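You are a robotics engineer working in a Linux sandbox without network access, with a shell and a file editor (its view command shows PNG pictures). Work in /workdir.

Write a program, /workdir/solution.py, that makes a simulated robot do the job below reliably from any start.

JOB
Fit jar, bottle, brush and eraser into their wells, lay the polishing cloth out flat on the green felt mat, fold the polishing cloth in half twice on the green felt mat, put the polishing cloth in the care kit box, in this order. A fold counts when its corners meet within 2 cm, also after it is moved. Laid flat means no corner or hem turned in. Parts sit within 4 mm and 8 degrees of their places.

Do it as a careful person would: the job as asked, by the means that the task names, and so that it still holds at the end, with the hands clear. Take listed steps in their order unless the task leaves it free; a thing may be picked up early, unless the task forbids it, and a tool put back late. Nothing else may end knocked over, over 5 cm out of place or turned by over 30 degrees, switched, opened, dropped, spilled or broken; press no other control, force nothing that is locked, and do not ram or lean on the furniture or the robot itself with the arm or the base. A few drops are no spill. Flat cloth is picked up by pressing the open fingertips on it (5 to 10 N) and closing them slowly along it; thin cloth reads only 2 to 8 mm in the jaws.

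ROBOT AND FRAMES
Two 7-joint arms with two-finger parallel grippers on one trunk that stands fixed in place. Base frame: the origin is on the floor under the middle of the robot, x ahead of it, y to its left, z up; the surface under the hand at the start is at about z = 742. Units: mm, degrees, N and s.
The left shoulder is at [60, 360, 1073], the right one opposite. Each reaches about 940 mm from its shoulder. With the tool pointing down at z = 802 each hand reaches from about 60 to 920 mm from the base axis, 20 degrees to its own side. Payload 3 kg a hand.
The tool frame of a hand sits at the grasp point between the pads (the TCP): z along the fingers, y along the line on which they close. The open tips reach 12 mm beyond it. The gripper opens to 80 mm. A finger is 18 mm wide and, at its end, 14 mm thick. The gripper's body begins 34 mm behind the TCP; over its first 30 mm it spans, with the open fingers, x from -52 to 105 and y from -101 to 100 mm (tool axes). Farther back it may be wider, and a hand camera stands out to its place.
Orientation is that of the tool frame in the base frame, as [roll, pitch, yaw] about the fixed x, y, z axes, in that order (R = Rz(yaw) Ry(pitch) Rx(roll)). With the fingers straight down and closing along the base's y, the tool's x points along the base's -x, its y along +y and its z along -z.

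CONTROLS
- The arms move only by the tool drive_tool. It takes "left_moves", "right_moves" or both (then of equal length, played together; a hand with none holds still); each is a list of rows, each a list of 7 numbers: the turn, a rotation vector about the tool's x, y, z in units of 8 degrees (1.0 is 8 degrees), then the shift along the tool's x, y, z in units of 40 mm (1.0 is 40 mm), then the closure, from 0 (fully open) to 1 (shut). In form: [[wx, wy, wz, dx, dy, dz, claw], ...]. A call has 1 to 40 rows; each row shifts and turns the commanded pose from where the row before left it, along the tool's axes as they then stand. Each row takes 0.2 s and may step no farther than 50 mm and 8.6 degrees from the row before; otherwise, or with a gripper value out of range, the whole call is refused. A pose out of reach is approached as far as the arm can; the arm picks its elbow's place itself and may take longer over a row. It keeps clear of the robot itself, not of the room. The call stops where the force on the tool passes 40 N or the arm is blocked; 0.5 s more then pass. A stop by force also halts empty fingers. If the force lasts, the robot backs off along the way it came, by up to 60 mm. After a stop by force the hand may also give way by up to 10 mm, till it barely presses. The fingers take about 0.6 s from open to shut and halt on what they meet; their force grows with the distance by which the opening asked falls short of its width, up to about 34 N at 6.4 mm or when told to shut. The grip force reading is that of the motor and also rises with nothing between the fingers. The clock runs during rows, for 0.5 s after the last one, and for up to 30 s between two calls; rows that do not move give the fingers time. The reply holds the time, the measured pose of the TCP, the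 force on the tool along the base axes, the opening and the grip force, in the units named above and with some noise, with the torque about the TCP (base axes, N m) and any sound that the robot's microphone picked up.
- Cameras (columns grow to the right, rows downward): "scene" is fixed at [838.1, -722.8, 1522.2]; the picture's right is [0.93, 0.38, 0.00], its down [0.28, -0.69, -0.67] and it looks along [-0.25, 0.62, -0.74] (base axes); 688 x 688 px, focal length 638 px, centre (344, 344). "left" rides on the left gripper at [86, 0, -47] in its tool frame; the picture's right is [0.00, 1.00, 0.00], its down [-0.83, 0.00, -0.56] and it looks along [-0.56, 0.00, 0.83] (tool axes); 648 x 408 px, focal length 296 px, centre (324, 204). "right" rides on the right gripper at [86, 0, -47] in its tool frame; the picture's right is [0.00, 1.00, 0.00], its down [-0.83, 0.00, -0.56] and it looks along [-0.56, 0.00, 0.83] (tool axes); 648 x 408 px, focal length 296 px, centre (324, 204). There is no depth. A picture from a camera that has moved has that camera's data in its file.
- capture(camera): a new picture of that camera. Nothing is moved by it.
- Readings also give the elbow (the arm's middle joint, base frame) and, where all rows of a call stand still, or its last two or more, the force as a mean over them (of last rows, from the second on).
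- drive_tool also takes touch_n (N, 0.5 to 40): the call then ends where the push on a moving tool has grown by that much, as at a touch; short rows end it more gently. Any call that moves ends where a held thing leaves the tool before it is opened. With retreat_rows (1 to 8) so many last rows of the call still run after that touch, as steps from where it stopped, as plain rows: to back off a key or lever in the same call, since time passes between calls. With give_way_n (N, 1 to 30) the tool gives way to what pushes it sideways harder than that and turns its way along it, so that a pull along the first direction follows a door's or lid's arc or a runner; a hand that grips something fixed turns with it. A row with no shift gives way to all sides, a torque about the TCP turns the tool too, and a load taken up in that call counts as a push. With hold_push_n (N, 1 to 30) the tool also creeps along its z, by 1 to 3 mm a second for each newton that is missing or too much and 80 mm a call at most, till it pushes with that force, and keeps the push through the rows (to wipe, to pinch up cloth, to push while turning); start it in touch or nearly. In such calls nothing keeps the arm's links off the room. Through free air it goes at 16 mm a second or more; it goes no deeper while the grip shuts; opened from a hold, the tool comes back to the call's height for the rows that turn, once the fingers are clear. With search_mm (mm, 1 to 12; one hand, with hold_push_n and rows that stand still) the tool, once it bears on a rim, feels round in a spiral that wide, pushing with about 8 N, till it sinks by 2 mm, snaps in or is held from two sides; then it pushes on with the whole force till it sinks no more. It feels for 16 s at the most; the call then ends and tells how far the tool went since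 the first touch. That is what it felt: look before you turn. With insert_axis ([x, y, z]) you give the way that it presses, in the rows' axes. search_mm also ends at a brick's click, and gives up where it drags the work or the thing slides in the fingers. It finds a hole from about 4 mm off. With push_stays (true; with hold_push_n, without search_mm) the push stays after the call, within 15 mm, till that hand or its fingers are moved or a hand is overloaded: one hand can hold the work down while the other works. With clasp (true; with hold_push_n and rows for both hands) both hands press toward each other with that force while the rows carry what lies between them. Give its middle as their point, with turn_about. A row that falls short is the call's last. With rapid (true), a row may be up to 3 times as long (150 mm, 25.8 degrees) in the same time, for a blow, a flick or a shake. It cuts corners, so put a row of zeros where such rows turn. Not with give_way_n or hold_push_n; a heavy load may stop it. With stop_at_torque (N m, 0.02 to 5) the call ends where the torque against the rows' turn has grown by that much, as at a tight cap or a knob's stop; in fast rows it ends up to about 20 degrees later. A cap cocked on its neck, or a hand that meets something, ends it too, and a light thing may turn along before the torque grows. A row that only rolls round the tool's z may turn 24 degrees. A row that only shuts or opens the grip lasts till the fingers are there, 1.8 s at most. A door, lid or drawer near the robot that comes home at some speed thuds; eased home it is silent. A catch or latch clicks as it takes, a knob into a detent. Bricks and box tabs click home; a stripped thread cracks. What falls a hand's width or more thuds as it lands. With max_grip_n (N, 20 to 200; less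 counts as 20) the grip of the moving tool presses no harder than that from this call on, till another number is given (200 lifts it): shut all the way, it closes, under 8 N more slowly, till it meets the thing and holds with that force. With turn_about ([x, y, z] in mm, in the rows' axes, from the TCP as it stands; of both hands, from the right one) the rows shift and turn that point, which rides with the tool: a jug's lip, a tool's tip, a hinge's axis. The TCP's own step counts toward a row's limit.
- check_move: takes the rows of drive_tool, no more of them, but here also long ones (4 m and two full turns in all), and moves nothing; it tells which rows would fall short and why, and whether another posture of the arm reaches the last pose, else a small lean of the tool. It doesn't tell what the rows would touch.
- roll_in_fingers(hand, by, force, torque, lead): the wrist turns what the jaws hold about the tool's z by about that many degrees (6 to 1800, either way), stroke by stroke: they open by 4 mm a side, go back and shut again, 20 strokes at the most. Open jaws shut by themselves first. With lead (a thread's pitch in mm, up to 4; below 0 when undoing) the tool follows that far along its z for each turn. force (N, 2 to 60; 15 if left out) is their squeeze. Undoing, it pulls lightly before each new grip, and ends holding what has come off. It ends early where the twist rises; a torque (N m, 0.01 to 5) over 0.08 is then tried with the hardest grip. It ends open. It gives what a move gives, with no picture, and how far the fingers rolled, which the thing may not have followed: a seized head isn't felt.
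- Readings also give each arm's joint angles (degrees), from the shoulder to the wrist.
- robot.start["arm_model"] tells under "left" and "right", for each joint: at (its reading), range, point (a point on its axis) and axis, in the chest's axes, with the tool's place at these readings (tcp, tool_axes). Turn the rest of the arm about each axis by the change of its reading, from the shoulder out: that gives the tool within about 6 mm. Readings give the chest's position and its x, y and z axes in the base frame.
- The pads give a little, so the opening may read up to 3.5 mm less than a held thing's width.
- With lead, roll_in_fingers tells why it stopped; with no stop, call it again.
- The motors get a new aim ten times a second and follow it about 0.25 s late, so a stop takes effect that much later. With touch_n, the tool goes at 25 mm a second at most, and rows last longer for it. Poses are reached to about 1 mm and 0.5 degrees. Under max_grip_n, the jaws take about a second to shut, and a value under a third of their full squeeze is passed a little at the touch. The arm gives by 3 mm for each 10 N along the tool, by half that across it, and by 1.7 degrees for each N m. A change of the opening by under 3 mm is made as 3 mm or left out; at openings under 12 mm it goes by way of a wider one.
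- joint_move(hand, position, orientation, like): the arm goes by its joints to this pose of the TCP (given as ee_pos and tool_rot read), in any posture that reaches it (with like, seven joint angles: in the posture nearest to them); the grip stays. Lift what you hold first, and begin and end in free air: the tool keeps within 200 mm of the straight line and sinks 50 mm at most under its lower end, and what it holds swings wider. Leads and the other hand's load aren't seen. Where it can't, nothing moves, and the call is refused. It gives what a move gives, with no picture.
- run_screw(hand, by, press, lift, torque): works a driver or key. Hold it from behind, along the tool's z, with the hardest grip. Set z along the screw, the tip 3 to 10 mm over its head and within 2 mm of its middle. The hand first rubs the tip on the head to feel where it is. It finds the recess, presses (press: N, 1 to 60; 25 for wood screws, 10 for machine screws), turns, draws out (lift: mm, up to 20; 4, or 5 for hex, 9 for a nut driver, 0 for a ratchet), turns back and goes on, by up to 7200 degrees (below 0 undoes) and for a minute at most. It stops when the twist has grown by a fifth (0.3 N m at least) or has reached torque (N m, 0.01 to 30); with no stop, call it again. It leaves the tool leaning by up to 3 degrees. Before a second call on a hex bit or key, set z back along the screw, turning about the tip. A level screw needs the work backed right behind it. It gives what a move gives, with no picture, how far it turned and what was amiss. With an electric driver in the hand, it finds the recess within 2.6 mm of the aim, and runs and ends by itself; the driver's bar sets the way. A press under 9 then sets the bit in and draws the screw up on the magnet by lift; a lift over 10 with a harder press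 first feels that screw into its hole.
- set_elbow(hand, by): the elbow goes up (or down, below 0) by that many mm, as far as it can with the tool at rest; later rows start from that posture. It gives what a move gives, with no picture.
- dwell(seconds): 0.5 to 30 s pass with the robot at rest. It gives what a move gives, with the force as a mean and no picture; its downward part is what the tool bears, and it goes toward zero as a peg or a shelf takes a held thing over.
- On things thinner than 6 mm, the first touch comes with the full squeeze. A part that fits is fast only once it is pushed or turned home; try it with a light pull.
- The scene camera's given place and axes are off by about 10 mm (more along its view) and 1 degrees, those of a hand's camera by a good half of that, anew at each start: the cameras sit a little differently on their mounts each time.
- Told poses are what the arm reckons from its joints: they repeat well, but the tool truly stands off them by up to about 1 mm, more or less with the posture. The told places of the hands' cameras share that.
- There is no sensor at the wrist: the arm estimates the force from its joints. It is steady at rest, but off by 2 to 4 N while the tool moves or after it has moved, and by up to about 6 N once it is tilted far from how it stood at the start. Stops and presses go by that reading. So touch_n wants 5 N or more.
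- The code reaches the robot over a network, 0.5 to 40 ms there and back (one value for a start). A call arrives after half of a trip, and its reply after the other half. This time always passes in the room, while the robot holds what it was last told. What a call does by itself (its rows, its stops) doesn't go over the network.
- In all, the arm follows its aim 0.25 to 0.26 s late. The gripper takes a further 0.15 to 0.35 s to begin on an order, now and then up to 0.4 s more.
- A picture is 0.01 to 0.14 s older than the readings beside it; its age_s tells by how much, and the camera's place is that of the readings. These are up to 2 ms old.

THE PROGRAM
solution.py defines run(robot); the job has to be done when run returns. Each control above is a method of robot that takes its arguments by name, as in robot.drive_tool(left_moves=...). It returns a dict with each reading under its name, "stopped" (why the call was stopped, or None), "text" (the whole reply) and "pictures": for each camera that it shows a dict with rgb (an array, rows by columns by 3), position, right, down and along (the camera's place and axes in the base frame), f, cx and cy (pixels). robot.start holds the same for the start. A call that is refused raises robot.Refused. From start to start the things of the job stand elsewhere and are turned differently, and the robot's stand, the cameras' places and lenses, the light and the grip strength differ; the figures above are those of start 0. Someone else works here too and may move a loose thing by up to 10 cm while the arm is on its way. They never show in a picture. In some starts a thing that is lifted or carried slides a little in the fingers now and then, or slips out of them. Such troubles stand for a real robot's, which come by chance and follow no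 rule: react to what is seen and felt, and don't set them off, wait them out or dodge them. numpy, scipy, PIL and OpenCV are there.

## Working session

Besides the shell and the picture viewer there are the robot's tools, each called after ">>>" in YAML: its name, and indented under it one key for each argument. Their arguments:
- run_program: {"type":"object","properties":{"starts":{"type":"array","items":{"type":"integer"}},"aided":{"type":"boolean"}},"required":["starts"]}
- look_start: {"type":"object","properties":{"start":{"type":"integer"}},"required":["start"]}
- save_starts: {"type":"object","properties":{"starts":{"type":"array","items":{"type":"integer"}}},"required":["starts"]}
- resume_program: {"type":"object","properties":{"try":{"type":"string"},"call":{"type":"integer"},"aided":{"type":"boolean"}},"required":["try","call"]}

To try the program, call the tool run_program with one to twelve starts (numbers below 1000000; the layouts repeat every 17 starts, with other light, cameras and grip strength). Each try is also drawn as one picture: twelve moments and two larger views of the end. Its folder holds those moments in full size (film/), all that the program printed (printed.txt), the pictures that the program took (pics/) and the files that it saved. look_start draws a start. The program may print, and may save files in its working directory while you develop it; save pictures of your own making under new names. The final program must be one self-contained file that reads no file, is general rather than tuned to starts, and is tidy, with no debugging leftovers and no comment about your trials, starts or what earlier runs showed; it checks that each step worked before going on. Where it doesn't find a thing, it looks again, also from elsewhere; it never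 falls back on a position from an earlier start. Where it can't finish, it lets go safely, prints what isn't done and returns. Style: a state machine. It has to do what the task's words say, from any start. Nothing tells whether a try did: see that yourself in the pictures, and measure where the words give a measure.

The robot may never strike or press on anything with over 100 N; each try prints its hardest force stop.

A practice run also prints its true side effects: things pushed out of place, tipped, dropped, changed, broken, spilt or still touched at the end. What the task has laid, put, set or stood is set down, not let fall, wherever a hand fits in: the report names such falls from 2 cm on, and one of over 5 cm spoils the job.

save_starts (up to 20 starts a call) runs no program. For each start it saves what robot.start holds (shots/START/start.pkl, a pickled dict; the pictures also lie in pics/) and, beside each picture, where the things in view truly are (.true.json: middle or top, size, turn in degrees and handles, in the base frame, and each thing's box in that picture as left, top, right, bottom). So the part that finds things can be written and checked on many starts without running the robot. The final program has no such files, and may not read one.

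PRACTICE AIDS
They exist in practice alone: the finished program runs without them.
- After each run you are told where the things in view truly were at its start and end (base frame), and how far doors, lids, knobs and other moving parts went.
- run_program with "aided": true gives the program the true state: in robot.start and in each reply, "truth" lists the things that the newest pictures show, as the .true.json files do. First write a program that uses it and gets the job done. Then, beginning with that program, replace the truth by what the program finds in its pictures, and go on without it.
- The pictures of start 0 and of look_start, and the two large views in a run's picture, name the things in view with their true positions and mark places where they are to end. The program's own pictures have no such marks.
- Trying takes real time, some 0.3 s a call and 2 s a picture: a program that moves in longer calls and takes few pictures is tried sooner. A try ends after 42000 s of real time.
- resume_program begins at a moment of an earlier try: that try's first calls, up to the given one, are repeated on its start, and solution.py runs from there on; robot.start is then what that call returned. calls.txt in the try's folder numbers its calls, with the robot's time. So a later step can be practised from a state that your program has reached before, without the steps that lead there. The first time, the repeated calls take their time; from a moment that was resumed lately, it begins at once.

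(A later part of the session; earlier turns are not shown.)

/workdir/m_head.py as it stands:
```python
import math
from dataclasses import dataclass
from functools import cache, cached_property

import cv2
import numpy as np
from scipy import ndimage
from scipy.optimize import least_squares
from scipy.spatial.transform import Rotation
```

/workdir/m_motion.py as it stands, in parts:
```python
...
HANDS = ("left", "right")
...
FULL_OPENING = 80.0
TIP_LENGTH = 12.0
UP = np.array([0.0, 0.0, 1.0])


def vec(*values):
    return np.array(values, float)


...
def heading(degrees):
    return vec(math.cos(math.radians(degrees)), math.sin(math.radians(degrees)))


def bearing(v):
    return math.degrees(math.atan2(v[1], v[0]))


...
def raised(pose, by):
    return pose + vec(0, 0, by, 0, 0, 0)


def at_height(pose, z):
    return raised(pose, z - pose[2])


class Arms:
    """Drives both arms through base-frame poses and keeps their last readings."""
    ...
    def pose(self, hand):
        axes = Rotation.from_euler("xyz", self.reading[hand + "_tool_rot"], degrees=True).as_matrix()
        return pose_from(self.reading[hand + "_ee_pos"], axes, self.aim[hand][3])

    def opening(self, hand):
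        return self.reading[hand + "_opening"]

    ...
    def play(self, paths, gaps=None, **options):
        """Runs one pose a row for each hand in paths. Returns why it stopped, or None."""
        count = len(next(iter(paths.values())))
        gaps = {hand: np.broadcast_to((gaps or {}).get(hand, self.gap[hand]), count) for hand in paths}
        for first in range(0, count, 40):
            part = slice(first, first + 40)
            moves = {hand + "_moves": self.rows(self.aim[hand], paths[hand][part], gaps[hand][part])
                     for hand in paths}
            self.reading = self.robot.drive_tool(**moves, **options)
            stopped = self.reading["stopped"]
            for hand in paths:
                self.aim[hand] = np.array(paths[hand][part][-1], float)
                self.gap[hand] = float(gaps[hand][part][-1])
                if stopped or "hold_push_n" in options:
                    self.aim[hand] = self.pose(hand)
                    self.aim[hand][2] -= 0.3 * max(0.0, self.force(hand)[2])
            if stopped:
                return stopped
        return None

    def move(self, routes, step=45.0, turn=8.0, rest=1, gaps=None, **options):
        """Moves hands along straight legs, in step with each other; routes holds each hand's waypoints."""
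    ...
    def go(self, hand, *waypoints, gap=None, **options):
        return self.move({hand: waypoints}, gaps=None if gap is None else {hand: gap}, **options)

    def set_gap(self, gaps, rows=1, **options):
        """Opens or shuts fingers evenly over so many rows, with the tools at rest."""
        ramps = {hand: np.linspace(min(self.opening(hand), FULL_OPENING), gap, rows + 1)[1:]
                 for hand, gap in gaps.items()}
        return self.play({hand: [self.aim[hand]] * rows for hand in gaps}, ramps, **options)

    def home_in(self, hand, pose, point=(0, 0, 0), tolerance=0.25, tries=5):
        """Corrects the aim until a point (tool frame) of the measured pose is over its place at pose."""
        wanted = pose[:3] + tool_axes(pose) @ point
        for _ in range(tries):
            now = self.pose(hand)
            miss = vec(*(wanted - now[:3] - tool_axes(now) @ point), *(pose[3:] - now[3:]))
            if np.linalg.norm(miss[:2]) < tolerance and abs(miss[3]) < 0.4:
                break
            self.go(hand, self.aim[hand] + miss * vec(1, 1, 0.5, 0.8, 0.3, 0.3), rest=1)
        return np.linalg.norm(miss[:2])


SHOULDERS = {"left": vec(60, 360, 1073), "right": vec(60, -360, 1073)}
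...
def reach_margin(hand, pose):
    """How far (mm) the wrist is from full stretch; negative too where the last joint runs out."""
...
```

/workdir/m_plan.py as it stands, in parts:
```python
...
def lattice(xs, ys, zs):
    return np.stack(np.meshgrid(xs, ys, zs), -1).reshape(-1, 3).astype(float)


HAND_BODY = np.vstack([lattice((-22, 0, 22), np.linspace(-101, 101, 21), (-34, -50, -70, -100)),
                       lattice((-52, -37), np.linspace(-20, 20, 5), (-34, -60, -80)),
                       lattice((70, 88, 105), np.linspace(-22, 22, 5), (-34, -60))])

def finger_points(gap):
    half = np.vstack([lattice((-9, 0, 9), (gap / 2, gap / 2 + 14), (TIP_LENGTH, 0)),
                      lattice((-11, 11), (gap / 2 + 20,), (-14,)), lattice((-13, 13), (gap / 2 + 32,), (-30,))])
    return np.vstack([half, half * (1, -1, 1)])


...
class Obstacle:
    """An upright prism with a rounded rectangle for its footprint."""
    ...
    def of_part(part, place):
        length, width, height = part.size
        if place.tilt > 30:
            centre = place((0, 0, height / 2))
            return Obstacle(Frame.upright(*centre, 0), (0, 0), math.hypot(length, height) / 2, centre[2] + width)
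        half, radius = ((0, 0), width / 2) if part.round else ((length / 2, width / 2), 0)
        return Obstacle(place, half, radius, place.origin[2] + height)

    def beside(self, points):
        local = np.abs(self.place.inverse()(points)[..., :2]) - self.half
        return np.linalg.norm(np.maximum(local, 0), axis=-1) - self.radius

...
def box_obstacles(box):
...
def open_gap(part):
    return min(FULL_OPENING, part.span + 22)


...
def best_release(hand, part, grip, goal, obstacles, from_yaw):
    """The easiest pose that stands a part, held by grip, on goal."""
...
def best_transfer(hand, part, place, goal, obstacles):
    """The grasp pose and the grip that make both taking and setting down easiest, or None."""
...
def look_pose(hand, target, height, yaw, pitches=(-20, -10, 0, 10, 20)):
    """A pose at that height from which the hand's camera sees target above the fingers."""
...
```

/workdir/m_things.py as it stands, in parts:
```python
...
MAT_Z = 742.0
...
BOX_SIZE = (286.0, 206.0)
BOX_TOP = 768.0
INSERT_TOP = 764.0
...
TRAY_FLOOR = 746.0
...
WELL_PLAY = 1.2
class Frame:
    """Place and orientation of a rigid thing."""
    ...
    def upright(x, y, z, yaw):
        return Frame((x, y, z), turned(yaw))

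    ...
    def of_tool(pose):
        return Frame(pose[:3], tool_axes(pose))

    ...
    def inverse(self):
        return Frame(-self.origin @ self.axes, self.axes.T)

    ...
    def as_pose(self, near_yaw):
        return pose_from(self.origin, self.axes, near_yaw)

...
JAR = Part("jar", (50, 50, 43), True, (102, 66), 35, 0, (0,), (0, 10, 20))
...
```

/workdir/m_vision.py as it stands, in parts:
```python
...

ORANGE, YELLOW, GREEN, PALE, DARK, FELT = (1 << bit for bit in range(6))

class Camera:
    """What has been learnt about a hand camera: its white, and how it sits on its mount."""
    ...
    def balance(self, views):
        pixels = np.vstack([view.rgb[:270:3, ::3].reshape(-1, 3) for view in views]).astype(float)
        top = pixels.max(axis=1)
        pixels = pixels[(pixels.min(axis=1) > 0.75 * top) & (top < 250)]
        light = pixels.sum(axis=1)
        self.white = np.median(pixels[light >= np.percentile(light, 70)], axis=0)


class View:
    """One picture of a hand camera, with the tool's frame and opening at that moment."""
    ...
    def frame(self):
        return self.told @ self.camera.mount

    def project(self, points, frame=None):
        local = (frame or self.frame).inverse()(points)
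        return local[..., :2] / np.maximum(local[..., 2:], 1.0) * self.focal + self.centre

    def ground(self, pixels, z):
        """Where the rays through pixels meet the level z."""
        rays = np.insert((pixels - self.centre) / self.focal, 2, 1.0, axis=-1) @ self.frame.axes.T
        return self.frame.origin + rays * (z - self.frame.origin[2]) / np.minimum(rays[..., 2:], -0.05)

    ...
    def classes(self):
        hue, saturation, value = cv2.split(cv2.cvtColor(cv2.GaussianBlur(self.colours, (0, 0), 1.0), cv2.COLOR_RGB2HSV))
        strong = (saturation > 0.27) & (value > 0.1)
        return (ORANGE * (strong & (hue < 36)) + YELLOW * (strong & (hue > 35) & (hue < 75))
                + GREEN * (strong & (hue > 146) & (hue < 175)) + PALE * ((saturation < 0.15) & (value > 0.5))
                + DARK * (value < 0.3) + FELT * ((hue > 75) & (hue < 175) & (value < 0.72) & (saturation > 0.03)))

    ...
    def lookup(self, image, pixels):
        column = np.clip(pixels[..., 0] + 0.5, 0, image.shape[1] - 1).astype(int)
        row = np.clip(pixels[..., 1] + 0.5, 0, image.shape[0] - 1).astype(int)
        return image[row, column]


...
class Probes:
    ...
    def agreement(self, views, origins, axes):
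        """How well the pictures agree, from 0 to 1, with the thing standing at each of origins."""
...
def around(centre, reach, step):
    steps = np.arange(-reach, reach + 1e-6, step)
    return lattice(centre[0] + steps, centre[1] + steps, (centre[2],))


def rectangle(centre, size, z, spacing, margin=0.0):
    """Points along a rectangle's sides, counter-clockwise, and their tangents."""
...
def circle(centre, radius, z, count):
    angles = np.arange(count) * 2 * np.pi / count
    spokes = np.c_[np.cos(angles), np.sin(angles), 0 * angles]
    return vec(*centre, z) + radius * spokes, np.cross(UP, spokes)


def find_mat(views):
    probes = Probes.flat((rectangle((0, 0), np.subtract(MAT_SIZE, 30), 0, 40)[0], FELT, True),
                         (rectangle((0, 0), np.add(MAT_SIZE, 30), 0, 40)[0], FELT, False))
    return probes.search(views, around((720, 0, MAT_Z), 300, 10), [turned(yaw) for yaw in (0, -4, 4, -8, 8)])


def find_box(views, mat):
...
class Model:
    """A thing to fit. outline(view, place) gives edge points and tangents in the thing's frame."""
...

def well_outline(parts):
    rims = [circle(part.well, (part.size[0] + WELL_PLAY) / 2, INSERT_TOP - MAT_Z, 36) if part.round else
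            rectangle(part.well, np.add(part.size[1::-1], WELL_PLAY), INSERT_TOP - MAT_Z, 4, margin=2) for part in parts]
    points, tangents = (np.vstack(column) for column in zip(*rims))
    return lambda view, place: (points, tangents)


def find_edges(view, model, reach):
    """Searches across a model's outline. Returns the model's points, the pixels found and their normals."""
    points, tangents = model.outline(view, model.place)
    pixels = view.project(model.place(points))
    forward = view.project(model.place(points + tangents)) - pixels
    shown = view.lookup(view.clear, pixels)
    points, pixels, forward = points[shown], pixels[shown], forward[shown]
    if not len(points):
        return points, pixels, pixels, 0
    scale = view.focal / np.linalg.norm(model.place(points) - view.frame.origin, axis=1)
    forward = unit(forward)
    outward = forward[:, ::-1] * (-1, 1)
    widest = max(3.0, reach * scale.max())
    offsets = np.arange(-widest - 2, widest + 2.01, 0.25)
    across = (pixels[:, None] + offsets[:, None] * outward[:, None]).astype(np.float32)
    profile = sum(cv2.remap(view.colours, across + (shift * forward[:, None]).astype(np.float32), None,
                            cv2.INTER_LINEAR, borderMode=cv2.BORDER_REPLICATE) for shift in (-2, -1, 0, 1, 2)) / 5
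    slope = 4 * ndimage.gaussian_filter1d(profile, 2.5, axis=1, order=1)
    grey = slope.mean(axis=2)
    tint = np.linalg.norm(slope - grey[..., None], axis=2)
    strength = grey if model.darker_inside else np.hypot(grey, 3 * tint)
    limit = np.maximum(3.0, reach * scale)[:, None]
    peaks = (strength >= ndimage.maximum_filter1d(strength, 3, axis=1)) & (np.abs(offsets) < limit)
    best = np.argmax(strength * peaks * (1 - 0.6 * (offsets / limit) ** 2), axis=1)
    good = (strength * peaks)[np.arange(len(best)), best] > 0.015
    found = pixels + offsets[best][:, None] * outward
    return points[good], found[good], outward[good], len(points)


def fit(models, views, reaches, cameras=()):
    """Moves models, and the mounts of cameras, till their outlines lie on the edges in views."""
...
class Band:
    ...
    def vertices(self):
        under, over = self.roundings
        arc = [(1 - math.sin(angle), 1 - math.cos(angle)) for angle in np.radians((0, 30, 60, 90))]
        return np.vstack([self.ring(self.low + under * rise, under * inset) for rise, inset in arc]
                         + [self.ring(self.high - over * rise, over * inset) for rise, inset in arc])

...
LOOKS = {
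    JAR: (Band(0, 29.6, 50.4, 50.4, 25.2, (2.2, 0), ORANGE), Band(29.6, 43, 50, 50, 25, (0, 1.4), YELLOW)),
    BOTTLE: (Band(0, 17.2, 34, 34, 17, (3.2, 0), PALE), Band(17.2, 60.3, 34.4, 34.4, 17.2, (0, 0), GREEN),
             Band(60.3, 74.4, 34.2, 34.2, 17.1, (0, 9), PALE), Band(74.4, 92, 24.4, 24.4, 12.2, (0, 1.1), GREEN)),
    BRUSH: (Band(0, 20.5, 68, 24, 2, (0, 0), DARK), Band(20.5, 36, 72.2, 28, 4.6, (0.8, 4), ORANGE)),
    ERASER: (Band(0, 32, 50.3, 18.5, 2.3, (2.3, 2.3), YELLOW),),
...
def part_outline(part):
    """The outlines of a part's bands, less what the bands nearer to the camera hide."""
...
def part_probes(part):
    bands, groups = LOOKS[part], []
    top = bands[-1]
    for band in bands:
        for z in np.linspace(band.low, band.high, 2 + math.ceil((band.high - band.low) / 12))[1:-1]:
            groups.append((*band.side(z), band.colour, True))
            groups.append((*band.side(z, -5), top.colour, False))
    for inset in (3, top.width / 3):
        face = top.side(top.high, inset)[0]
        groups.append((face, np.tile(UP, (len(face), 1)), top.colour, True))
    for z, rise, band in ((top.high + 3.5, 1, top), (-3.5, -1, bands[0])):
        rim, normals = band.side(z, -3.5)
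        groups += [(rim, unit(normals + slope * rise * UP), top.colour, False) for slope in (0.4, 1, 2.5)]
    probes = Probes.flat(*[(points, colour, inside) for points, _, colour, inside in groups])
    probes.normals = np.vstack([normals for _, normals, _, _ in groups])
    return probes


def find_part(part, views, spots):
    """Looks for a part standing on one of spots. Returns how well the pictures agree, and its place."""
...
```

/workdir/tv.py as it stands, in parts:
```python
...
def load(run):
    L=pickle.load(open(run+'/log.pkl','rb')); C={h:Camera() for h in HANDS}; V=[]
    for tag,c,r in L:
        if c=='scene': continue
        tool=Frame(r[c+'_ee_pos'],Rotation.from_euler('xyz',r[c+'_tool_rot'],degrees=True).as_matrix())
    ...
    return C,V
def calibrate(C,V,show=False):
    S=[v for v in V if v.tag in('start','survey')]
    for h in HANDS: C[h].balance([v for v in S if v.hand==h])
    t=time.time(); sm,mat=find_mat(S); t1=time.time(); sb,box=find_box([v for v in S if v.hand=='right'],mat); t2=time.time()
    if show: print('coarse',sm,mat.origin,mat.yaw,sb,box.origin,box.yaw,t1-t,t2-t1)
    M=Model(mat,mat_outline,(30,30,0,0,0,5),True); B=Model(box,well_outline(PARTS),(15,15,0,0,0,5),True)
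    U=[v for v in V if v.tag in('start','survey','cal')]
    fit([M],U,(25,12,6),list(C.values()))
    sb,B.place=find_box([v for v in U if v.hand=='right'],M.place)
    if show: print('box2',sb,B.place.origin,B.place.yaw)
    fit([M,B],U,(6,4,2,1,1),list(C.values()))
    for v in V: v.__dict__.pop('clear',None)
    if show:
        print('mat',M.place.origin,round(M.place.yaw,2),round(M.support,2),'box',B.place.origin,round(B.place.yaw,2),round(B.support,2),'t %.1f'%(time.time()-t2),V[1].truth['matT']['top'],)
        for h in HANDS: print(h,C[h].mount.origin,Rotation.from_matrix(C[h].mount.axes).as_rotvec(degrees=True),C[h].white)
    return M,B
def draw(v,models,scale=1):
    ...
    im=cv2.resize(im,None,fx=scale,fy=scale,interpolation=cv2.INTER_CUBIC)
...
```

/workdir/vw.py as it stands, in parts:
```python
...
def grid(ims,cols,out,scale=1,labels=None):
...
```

```bash
cd /workdir; python3 - <<'EOF'
s=open('m_motion.py').read()
s=s.replace('''            stopped = self.reading["stopped"]
''','''            stopped = self.reading["stopped"] or ("out of reach" in self.reading["text"] and "out of reach")
''')
s=s.replace('''    def set_gap(self''','''    def travel(self, targets, gaps=None, height=TRAVEL_Z):
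        """Brings empty hands to their targets: up, across and down."""
        self.move({hand: [at_height(self.aim[hand], max(self.aim[hand][2], height))] for hand in targets}, step=35)
        for hand in targets:
            self.aim[hand] = self.pose(hand)
        above = {hand: [at_height(pose, max(pose[2], height))] for hand, pose in targets.items()}
        if self.move(above, gaps=gaps):
            self.move(above, gaps=gaps)
        if any(pose[2] < height for pose in targets.values()):
            self.move({hand: [pose] for hand, pose in targets.items()}, step=35)

    def set_gap(self''')
s=s.replace("TIP_LENGTH = 12.0\n","TIP_LENGTH = 12.0\nTRAVEL_Z = 890.0\n")
s=s.replace("tolerance=0.25, tries=5","tolerance=0.4, tries=5").replace("miss * vec(1, 1, 0.5, 0.8, 0.3, 0.3)","miss * vec(0.8, 0.8, 0.5, 0.8, 0.3, 0.3)")
open('m_motion.py','w').write(s)
s=open('m_plan.py').read()
s=s.replace("lattice((70, 88, 105), np.linspace(-22, 22, 5), (-34, -60))])","lattice(np.linspace(40, 105, 6), np.linspace(-22, 22, 5), (-34,))])")
s=s.replace("np.linspace(-101, 101, 21), (-34, -50, -70, -100))","np.linspace(-101, 101, 17), (-34, -55, -80))").replace("np.linspace(-20, 20, 5), (-34, -60, -80))","np.linspace(-20, 20, 4), (-34, -70))")
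s+='''

def low_route(hand, start, end, cargo, obstacles):
    """Poses from over start to over end that keep a load (points in the tool frame) as low as things allow."""
    body = np.vstack([HAND_BODY, finger_points(50), cargo])
    middle = (start[:2] + end[:2]) / 2
    best = None
    for via in [middle] + [middle + (dx, dy) for dx in (-180, -120, -60, 60, 120) for dy in (-120, 0, 120)]:
        legs = [(start[:2], via), (via, end[:2])]
        places = np.vstack([np.linspace(a, b, 2 + int(np.linalg.norm(b - a) / 12))[:-1] for a, b in legs] + [end[:2]])
        poses = np.linspace(start, end, len(places))
        poses[:, :2] = places
        if min(reach_margin(hand, pose) for pose in poses) < min(0, reach_margin(hand, start), reach_margin(hand, end)) - 3:
            continue
        points = np.array([Frame.of_tool(pose)(body) for pose in poses])
        lifts = MAT_Z + 6 - points[..., 2].min(axis=1)
        for obstacle in obstacles:
            lifts = np.maximum(lifts, ((obstacle.top + 6 - points[..., 2]) * (obstacle.beside(points) < 12)).max(axis=1))
        apart = np.abs(np.subtract.outer(*[np.arange(len(poses))] * 2))
        heights = (poses[:, 2] + lifts - 14 * np.maximum(apart - 1, 0)).max(axis=1)
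        cost = np.sum(heights - start[2] + 10)
        if best is None or cost < best[0]:
            poses[:, 2] = heights
            best = cost, poses
    return best[1] if best else np.array([at_height(start, TRAVEL_Z + 20), at_height(end, TRAVEL_Z + 20)])
'''
open('m_plan.py','w').write(s)
EOF
cat > m_job.py <<'EOF'
# ---------------------------------------------------------------------------
# The job
# ---------------------------------------------------------------------------

PARK = {"left": vec(430, 420, 1000, 0, 0, 0), "right": vec(430, -440, 1000, 0, 0, 0)}
OTHER = {"left": "right", "right": "left"}
SURE = 0.55
PART_GRIP_N = 30


class GiveUp(Exception):
    """The job can't go on."""


@dataclass
class Hold:
    """A part in a hand: grip is the tool's frame in the part's, goal is where the part is going."""
    hand: str
    part: Part
    grip: Frame
    goal: Frame
    into_well: bool
    release: np.ndarray = None
    first_look: Frame = None


class Workplace:
    """The robot with what it knows about the table."""

    def __init__(self, robot):
        self.robot = robot
        self.arms = Arms(robot)
        self.cameras = {hand: Camera() for hand in HANDS}
        self.mat = self.box = None
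        self.places = {}
        self.seated = []

    def view(self, hand, picture):
        return View(self.cameras[hand], picture, Frame.of_tool(self.arms.pose(hand)), self.arms.opening(hand))

    def look(self, hand):
        return self.view(hand, self.robot.capture(camera=hand)["pictures"][hand])

    def bring(self, hand, pose, gap=FULL_OPENING, height=TRAVEL_Z):
        """Moves one empty hand to pose, with the other one out of its way."""
        other = OTHER[hand]
        if np.linalg.norm(self.arms.aim[other][:3] - PARK[other][:3]) > 10:
            self.arms.travel({other: PARK[other]}, {other: FULL_OPENING})
        self.arms.travel({hand: pose}, {hand: gap}, height)

    def look_at(self, target, height=1000, turn=0, hand=None):
        """A picture of target by the hand nearer to it, turned so far from pointing straight at it."""
        hand = hand or ("right" if target[1] < 40 else "left")
        yaw = bearing(target[:2] - SHOULDERS[hand][:2]) / 2 + (turn if hand == "right" else -turn)
        self.bring(hand, look_pose(hand, target[:2], height, yaw))
        return self.look(hand)

    def obstacles(self, but=None):
        return box_obstacles(self.box) + [Obstacle.of_part(part, place) for part, place in self.places.items()
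                                          if part != but]

    def floor(self, points):
        """The points moved down or up onto whatever level lies under them."""
        local = self.box.inverse()(points)
        inside = np.all(np.abs(local[:, :2]) < np.array(BOX_SIZE) / 2, axis=1)
        level = np.where(local[:, 0] > TRAY_CENTRE[0] + TRAY_SIZE[0] / 2, INSERT_TOP, TRAY_FLOOR)
        return np.c_[points[:, :2], np.where(inside, level, MAT_Z)]

    def spot_part(self, part, views, spots):
        """Looks for a standing part on spots and notes its place. Returns whether it was found."""
        spots = self.floor(spots)
        for other, place in self.places.items():
            if other != part:
                spots = spots[Obstacle.of_part(other, place).beside(spots) > 6]
        score, place = find_part(part, views, spots)
        if score < SURE:
            return False
        model = Model(place, part_outline(part), (5, 5, 0, 0, 0, 0 if part.round else 8))
        fit([model], views, (4, 2))
        self.places[part] = model.place
        return True

    def measure_box(self, views):
        """Fits the box anew; searches for it where it has been moved. Returns whether it was found."""
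        for start in (lambda: self.box, lambda: find_box(views, self.mat)[1]):
            model = Model(start() or self.box, box_outline(self.seated), (5, 5, 0, 0, 0, 2), darker_inside=True)
            fit([model], views, (5, 2, 1))
            if model.support > 0.6:
                self.box = model.place
                self.places.update({part: part.seat(self.box) for part in self.seated})
                return True
        return False


class PartStates(Workplace):
    """The states that bring the parts into their wells. Each returns the next state."""

    hold = None

    @property
    def part(self):
        return next((part for part in PARTS if part not in self.seated), None)

    def survey(self):
        """Finds mat, box and parts, and learns from them how the hand cameras sit."""
        views = {hand: [] for hand in HANDS}

        def look_from(**targets):
            self.arms.travel({hand: look_pose(hand, *target) for hand, target in targets.items()},
                             dict.fromkeys(HANDS, FULL_OPENING))
            for hand in HANDS:
                views[hand].append(self.look(hand))

        look_from(left=((590, 200), 1030, 0), right=((590, -220), 1030, 0))
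        look_from(left=((760, 200), 1030, 0), right=((760, -220), 1030, 0))
        for hand in HANDS:
            self.cameras[hand].balance(views[hand])
        score, self.mat = find_mat(views["left"] + views["right"])
        if score < SURE:
            return self.survey
        mat = Model(self.mat, mat_outline, (30, 30, 0, 0, 0, 5), darker_inside=True)
        fit([mat], views["left"] + views["right"], (25, 12, 6), self.cameras.values())
        score, self.box = find_box(views["right"], mat.place)
        if score < SURE:
            return self.survey
        wells, far_end = self.box((90, 0, 0))[:2], mat.place((-40, 290, 0))[:2]
        look_from(left=(far_end, 960, -90), right=(wells, 900, 0))
        look_from(left=(far_end, 930, -20), right=(wells, 890, 80))
        look_from(left=(far_end, 960, 50), right=(wells, 900, 155))
        everything = views["left"] + views["right"]
        fit([mat], everything, (12, 6), self.cameras.values())
        box = Model(find_box(views["right"], mat.place)[1], box_outline(()), (15, 15, 0, 0, 0, 5), darker_inside=True)
        fit([mat, box], everything, (6, 4, 2, 1, 1), self.cameras.values())
        if min(mat.support, box.support) < 0.6:
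            return self.survey
        self.mat, self.box = mat.place, box.place
        for part in PARTS:
            self.spot_part(part, views["left"][:3] + views["right"][:2], self.mat(part_area()))
        return self.choose_part

    def choose_part(self):
        if self.part is None:
            return self.study_cloth
        missing = [part for part in PARTS if part not in self.places]
        return self.search_part if missing else self.take_part

    def search_part(self):
        """Looks from one place after another for the parts whose places are not known."""
        for offset, turn in (((-60, -80), 0), ((-60, 160), 0), ((-40, -300), 0), ((80, -80), 70), ((80, 160), 70),
                             ((-200, 0), 0), ((40, -300), 90), ((-60, 330), 0)):
            view = self.look_at(self.mat((*offset, 0)), 1020, turn)
            if all([part in self.places or self.spot_part(part, [view], self.mat(part_area())) for part in PARTS]):
                return self.choose_part
        raise GiveUp("a part was not found")

    def plan_transfer(self, part):
        """The hand, grasp and goal for a part: its well if the right hand can do that, else a spot on the mat."""
        place, obstacles = self.places[part], self.obstacles(but=part)
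        spots = self.mat(lattice(np.arange(-130, 0, 25), np.arange(-130, 150, 25), (0,)))
        spots = spots[spots[:, 1] < 40]
        room = np.min([obstacle.beside(spots) for obstacle in obstacles], axis=0)
        order = np.argsort(-np.minimum(room, 110) + np.linalg.norm(spots - place.origin, axis=1) / 20)
        seat = part.seat(self.box)
        options = [("right", seat)] + [(hand, Frame.upright(*spot, self.mat.yaw + 90 * (part is ERASER)))
                                       for spot in spots[order[:3]] for hand in HANDS]
        for hand, goal in options:
            transfer = best_transfer(hand, part, place, goal, obstacles)
            if transfer:
                grasp, side, grip = transfer
                return Hold(hand, part, grip, goal, goal is seat), grasp, side
        raise GiveUp(f"no hand can take the {part.name}")

    def take_part(self):
        part, arms = self.part, self.arms
        hold, grasp, side = self.plan_transfer(part)
        hand = hold.hand
        self.bring(hand, at_height(grasp, TRAVEL_Z), open_gap(part))
        views = [self.look(hand)]
        if not self.still_there(part, views[0]):
            return self.choose_part
        arms.go(hand, raised(grasp, 35 if part is not BOTTLE else 48), step=30)
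        views.append(self.look(hand))
        model = Model(side, part_outline(part), (5, 5, 0, 0, 0, 0 if part.round else 5))
        fit([model], views, (5, 2, 1))
        if model.support < 0.65:
            del self.places[part]
            return self.choose_part
        grasp = (model.place @ hold.grip).as_pose(grasp[3])
        arms.go(hand, raised(grasp, 25), step=25, rest=0)
        if arms.go(hand, grasp, step=5, touch_n=10):
            del self.places[part]
            return self.choose_part
        arms.home_in(hand, grasp, tolerance=0.8, tries=3)
        arms.set_gap({hand: 0}, max_grip_n=PART_GRIP_N)
        miss = model.place.inverse()(arms.pose(hand)[:3]) - hold.grip.origin
        closing = hold.grip.axes[:, 1]
        hold.grip = Frame(hold.grip.origin + miss - closing * (miss @ closing), hold.grip.axes)
        self.hold = hold
        del self.places[part]
        if not self.holding():
            return self.lose_part
        hold.first_look = self.in_hand(self.look(hand), hold.grip.inverse())
        return self.carry_part

    def still_there(self, part, view):
        """Checks the loose parts in a close picture; False if the part to take or a neighbour has been moved."""
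        unchanged = True
        for other, place in list(self.places.items()):
            corners = view.project(place(np.vstack([band.vertices[::12] for band in LOOKS[other]])))
            if other in self.seated or (other != part and not view.lookup(view.clear, corners).all()):
                continue
            if part_probes(other).agreement([view], place.origin[None], place.axes)[0] > (SURE if other == part else 0.25):
                continue
            unchanged = False
            if not self.spot_part(other, [view], around(place.origin, 130, 5)):
                del self.places[other]
        return unchanged

    def holding(self):
        return -7 < self.arms.opening(self.hold.hand) - self.hold.part.span < 4

    def in_hand(self, view, start):
        """The held part's frame in the tool's, fitted from start on."""
        across = np.abs(self.hold.grip.axes[:, 1])
        model = Model(view.tool @ start, part_outline(self.hold.part), (*(0.4 + 2 * (1 - across)), *(1.5 * across)))
        fit([model], [view], (4, 2, 1))
        return view.tool.inverse() @ model.place

    def carry_part(self):
        hold, arms = self.hold, self.arms
        start, obstacles = arms.aim[hold.hand], self.obstacles()
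        _, hold.release = best_release(hold.hand, hold.part, hold.grip, hold.goal, obstacles, start[3])
        hover = raised(hold.release, 4 + (INSERT_TOP - WELL_FLOOR) * hold.into_well)
        cargo = hold.grip.inverse()(LOOKS[hold.part][0].side(0, -2)[0])
        route = low_route(hold.hand, start, hover, cargo, obstacles)
        arms.go(hold.hand, *route[:-1:2], route[-1], hover, step=26, turn=6)
        if not self.holding():
            return self.lose_part
        return self.insert_part if hold.into_well else self.stand_part

    def insert_part(self):
        """Lowers the part into its well; where it meets the rim, tries again a little to each side."""
        hold, arms = self.hold, self.arms
        hand, foot = hold.hand, hold.grip.inverse().origin
        self.in_hand(self.look(hand), hold.first_look)
        hover = raised(hold.release, INSERT_TOP - WELL_FLOOR + 3)
        offsets = [vec(0, 0)] * 2 + [heading(135 * k) * radius for radius in (1.1, 2.2) for k in range(8)]
        for offset in offsets:
            aim = hover + vec(*offset, 0, 0, 0, 0)
            arms.go(hand, aim)
            arms.home_in(hand, aim, foot)
            entry = arms.aim[hand]
            if not arms.go(hand, raised(entry, -8), step=2, rest=0, touch_n=6):
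                arms.go(hand, raised(entry, hold.release[2] - hover[2] - 2), step=3, rest=0, touch_n=7)
            if not self.holding():
                return self.lose_part
            if arms.pose(hand)[2] < hold.release[2] + 3:
                self.let_go()
                return self.check_seat
        raise GiveUp(f"the {hold.part.name} does not go into its well")

    def stand_part(self):
        hold = self.hold
        self.arms.go(hold.hand, raised(hold.release, -3), step=2, rest=0, touch_n=6)
        self.let_go()
        self.spot_part(hold.part, [self.look(hold.hand)], around(hold.goal.origin, 40, 4))
        return self.choose_part

    def let_go(self):
        hand = self.hold.hand
        self.arms.set_gap({hand: self.arms.opening(hand) + 8})
        self.arms.go(hand, at_height(self.arms.aim[hand], TRAVEL_Z), step=25)
        self.hold = None

    def lose_part(self):
        """The fingers are empty: looks for the part around them."""
        hand, part = self.hold.hand, self.hold.part
        here = self.arms.pose(hand)[:3]
        self.hold = None
        self.spot_part(part, [self.look_at(here, 980, hand=hand)], around(here, 200, 5))
        return self.choose_part

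    def check_seat(self):
        part = self.part
        view = self.look("right")
        model = Model(part.seat(self.box), part_outline(part), (1, 1, 6, 0, 0, 0))
        fit([model], [view], (5, 2, 1))
        if model.support > 0.6 and model.place.origin[2] < WELL_FLOOR + 3:
            self.seated.append(part)
            self.places[part] = part.seat(self.box)
            self.measure_box([view])
        return self.choose_part


def part_area():
    return lattice(np.arange(-300, 240, 5), np.arange(-450, 450, 5), (0,))
EOF
cat > m_main.py <<'EOF'
class Job(PartStates):
    """Runs the states one after another, each a limited number of times."""

    VISITS = 14

    def study_cloth(self):
        return None

    def run(self):
        state, visits = self.survey, Counter()
        try:
            while state:
                visits[state.__name__, self.part] += 1
                if visits[state.__name__, self.part] > self.VISITS:
                    raise GiveUp(f"{state.__name__} does not succeed")
                state = state()
        except (GiveUp, self.robot.Refused) as reason:
            print("Stopped:", reason)
        self.arms.travel(PARK, dict.fromkeys(HANDS, FULL_OPENING))


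def run(robot):
    Job(robot).run()
EOF
python3 - <<'EOF'
s=open('/workdir/m_vision.py').read()
a=s.index("def well_outline"); b=s.index("def find_edges")
s=s[:a]+'''def box_outline(seated):
    """The rims of the wells that are still empty, and the edge of the insert toward the tray."""
    level = INSERT_TOP - MAT_Z
    rims = [circle(part.well, (part.size[0] + WELL_PLAY) / 2, level, 36) if part.round else
            rectangle(part.well, np.add(part.size[1::-1], WELL_PLAY), level, 4, margin=2)
            for part in PARTS if part not in seated]
    points, tangents = (np.vstack(column) for column in zip(*rims))
    return lambda view, place: (points, tangents)


'''+s[b:]
open('/workdir/m_vision.py','w').write(s)
EOF
sed -i 's/^from dataclasses/from collections import Counter\nfrom dataclasses/' m_head.py; sed -i 's/well_outline(PARTS)/box_outline(())/' tv.py
python3 - <<'EOF'
import os; os.chdir('/workdir')
exec(open('tv.py').read().split("if __name__")[0])
ims=[]
for run in('runs/052_start14','runs/052_start1'):
    C,V=load(run); M,B=calibrate(C,V)
    for v in V:
        if v.hand=='right' and('done' in v.tag or v.tag=='end'):
            ims.append(draw(v,[B],1))
grid(ims,3,'v/a.jpg',1)
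EOF
```

```text
(no output)
```

View /workdir/v/a.jpg

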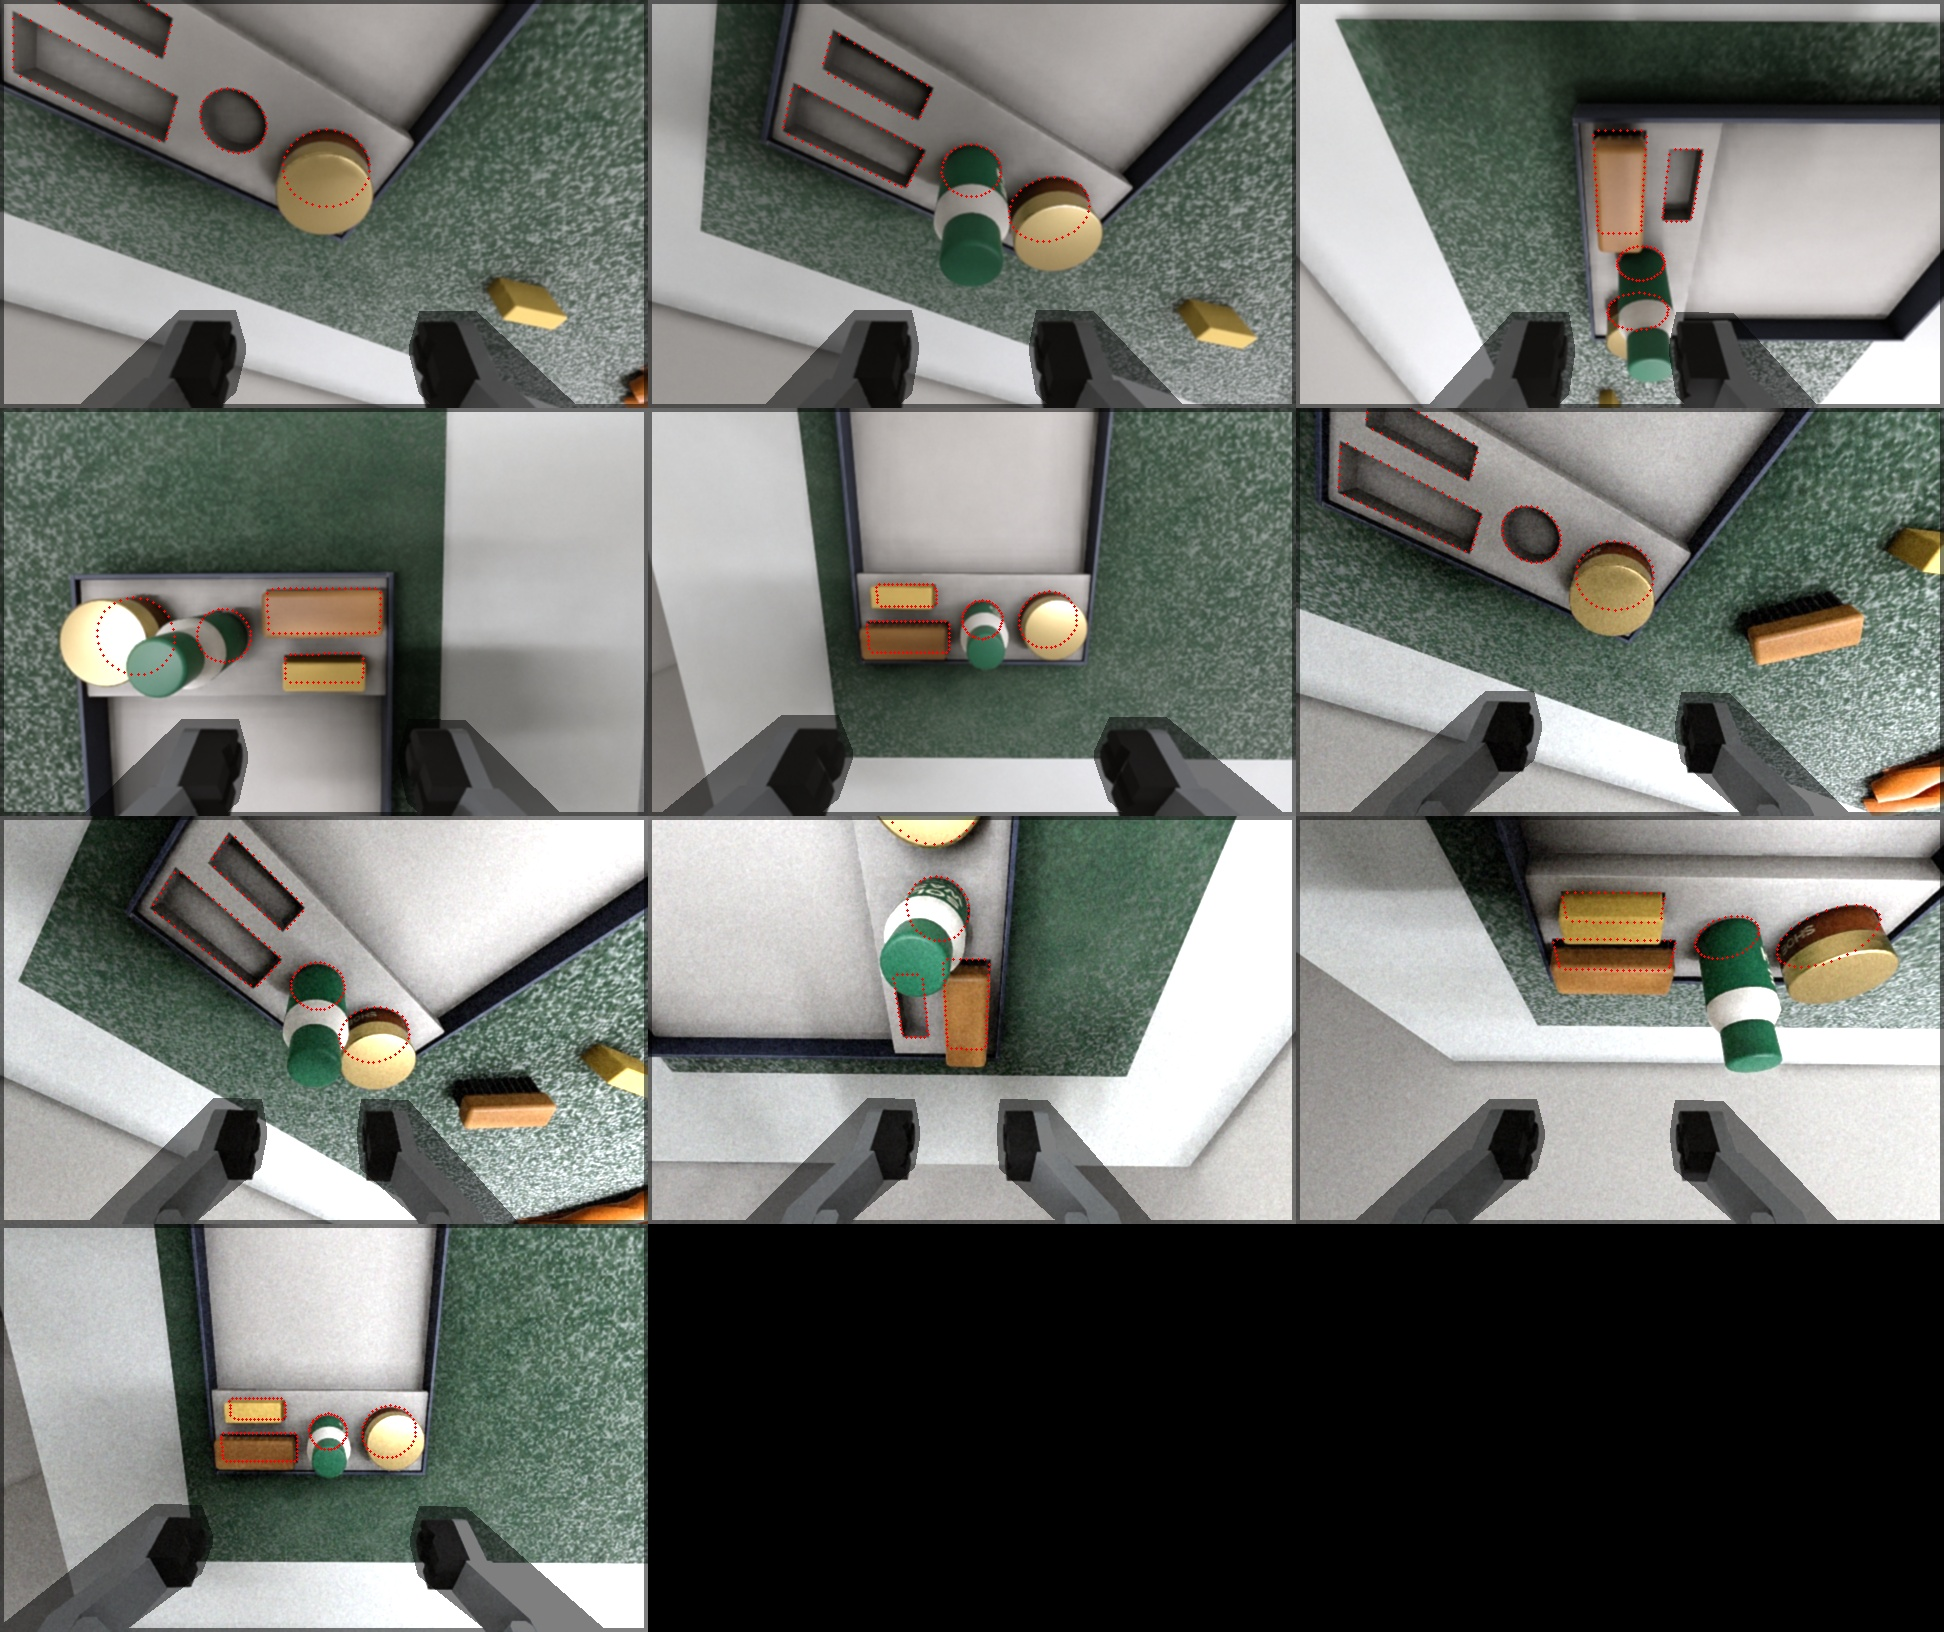

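```bash
cd /workdir; python3 - <<'EOF'
s=open('/workdir/m_vision.py').read()
a=s.index("def box_outline"); b=s.index("def find_edges")
s=s[:a]+'''def box_outline(seated):
    """The rims of the empty wells, and the lines where the dark walls meet the tray's pale floor."""
    level = INSERT_TOP - MAT_Z
    rims = [circle(part.well, (part.size[0] + WELL_PLAY) / 2, level, 36) if part.round else
            rectangle(part.well, np.add(part.size[1::-1], WELL_PLAY), level, 4, margin=2)
            for part in PARTS if part not in seated]
    walls, tangents = rectangle((0, 0), BOX_INSIDE, 0, 14, margin=20)
    walls, tangents = walls[walls[:, 0] < 35], tangents[walls[:, 0] < 35]

    def outline(view, place):
        from_inside = np.sum((place.inverse()(view.frame.origin) - walls) * np.cross(UP, tangents), axis=1) > 0
        lines = walls + np.where(from_inside, TRAY_FLOOR - MAT_Z, BOX_TOP - MAT_Z)[:, None] * UP, -tangents
        return tuple(np.vstack(column) for column in zip(lines, *rims))
    return outline


'''+s[b:]
s=s.replace("ORANGE, YELLOW, GREEN, PALE, DARK, FELT = (1 << bit for bit in range(6))","ORANGE, YELLOW, GREEN, PALE, DARK, FELT, GLARE = (1 << bit for bit in range(7))")
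s=s.replace("                + DARK * (value < 0.3)","                + GLARE * ((value > 1.2) | (self.rgb.max(axis=2) > 250)) + DARK * (value < 0.3)\n               ")
s=s.replace("top.colour, True))\n    for z, rise","top.colour | GLARE * (part is JAR), True))\n    for z, rise")
open('/workdir/m_vision.py','w').write(s)
s=open('/workdir/m_things.py').read()
s=s.replace("BOX_TOP =","BOX_INSIDE = (280.0, 200.0)\nBOX_TOP =")
open('/workdir/m_things.py','w').write(s)
EOF
cat > /tmp/t.py <<'EOF'
exec(open('tv.py').read().split("if __name__")[0])
for run in sorted(glob.glob('runs/052*')):
    C,V=load(run); M,B=calibrate(C,V,True)
    m=Model(B.place,box_outline(PARTS),(0,)*6,True)
    for v in V:
        if v.hand=='right' and v.tag in('survey','cal','end'):
            p,px,n,c=find_edges(v,m,3); g=B.place.inverse()(np.array([v.ground(u,z+MAT_Z) for u,z in zip(px,p[:,2])]))
            print(v.tag,[(round(np.median(g[k,a]),1),round(p[k,2].mean())) for k,a in((p[:,0]<-139,0),(p[:,1]<-99,1),(p[:,1]>99,1)) if k.sum()>2])
EOF
python3 /tmp/t.py | sed 's/np.float64//g' | grep -v -E "^(left|right|coarse|box2)"
```

```text
mat [709.44  35.92 742.  ] -0.0 0.97 box [ 654.98 -269.31  742.  ] 0.05 0.98 t 1.8 [710.0, 35.0, 742.0]
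survey [((-100.3), 4), ((99.1), 4)]
cal [((-99.9), 4), ((100.3), 4)]
cal [((-141.0), 4), ((-100.0), 4), ((100.4), 4)]
cal [((-141.3), 4), ((-100.1), 4), ((100.3), 4)]
end [((-100.0), 4), ((100.2), 4)]
mat [ 709.87 -115.03  742.  ] 0.03 0.97 box [ 655.56 -420.61  742.  ] 0.02 0.98 t 1.7 [710.0, -115.0, 742.0]
survey [((-100.3), 4), ((98.9), 4)]
cal [((-100.1), 4), ((100.1), 4)]
cal [((100.1), 4)]
cal [((-140.9), 4), ((-100.2), 4), ((100.2), 4)]
end [((-100.0), 4), ((99.9), 4)]
mat [709.24  34.42 742.  ] -0.03 0.99 box [ 654.59 -270.95  742.  ] -0.04 0.99 t 1.7 [710.0, 35.0, 742.0]
survey [((-100.3), 4), ((99.7), 4)]
cal [((-100.4), 4), ((100.2), 4)]
cal [((100.7), 4)]
cal [((-140.8), 4), ((-100.3), 4), ((100.4), 4)]
end [((100.5), 4)]
mat [ 709.73 -114.51  742.  ] -0.02 0.96 box [ 654.96 -419.98  742.  ] 0.05 0.97 t 1.6 [710.0, -115.0, 742.0]
survey [((-100.3), 4), ((99.1), 4)]
cal [((-100.1), 4), ((100.6), 4)]
cal [((-100.1), 4), ((100.4), 4)]
cal [((-141.3), 4), ((-100.3), 4), ((100.8), 4)]
```

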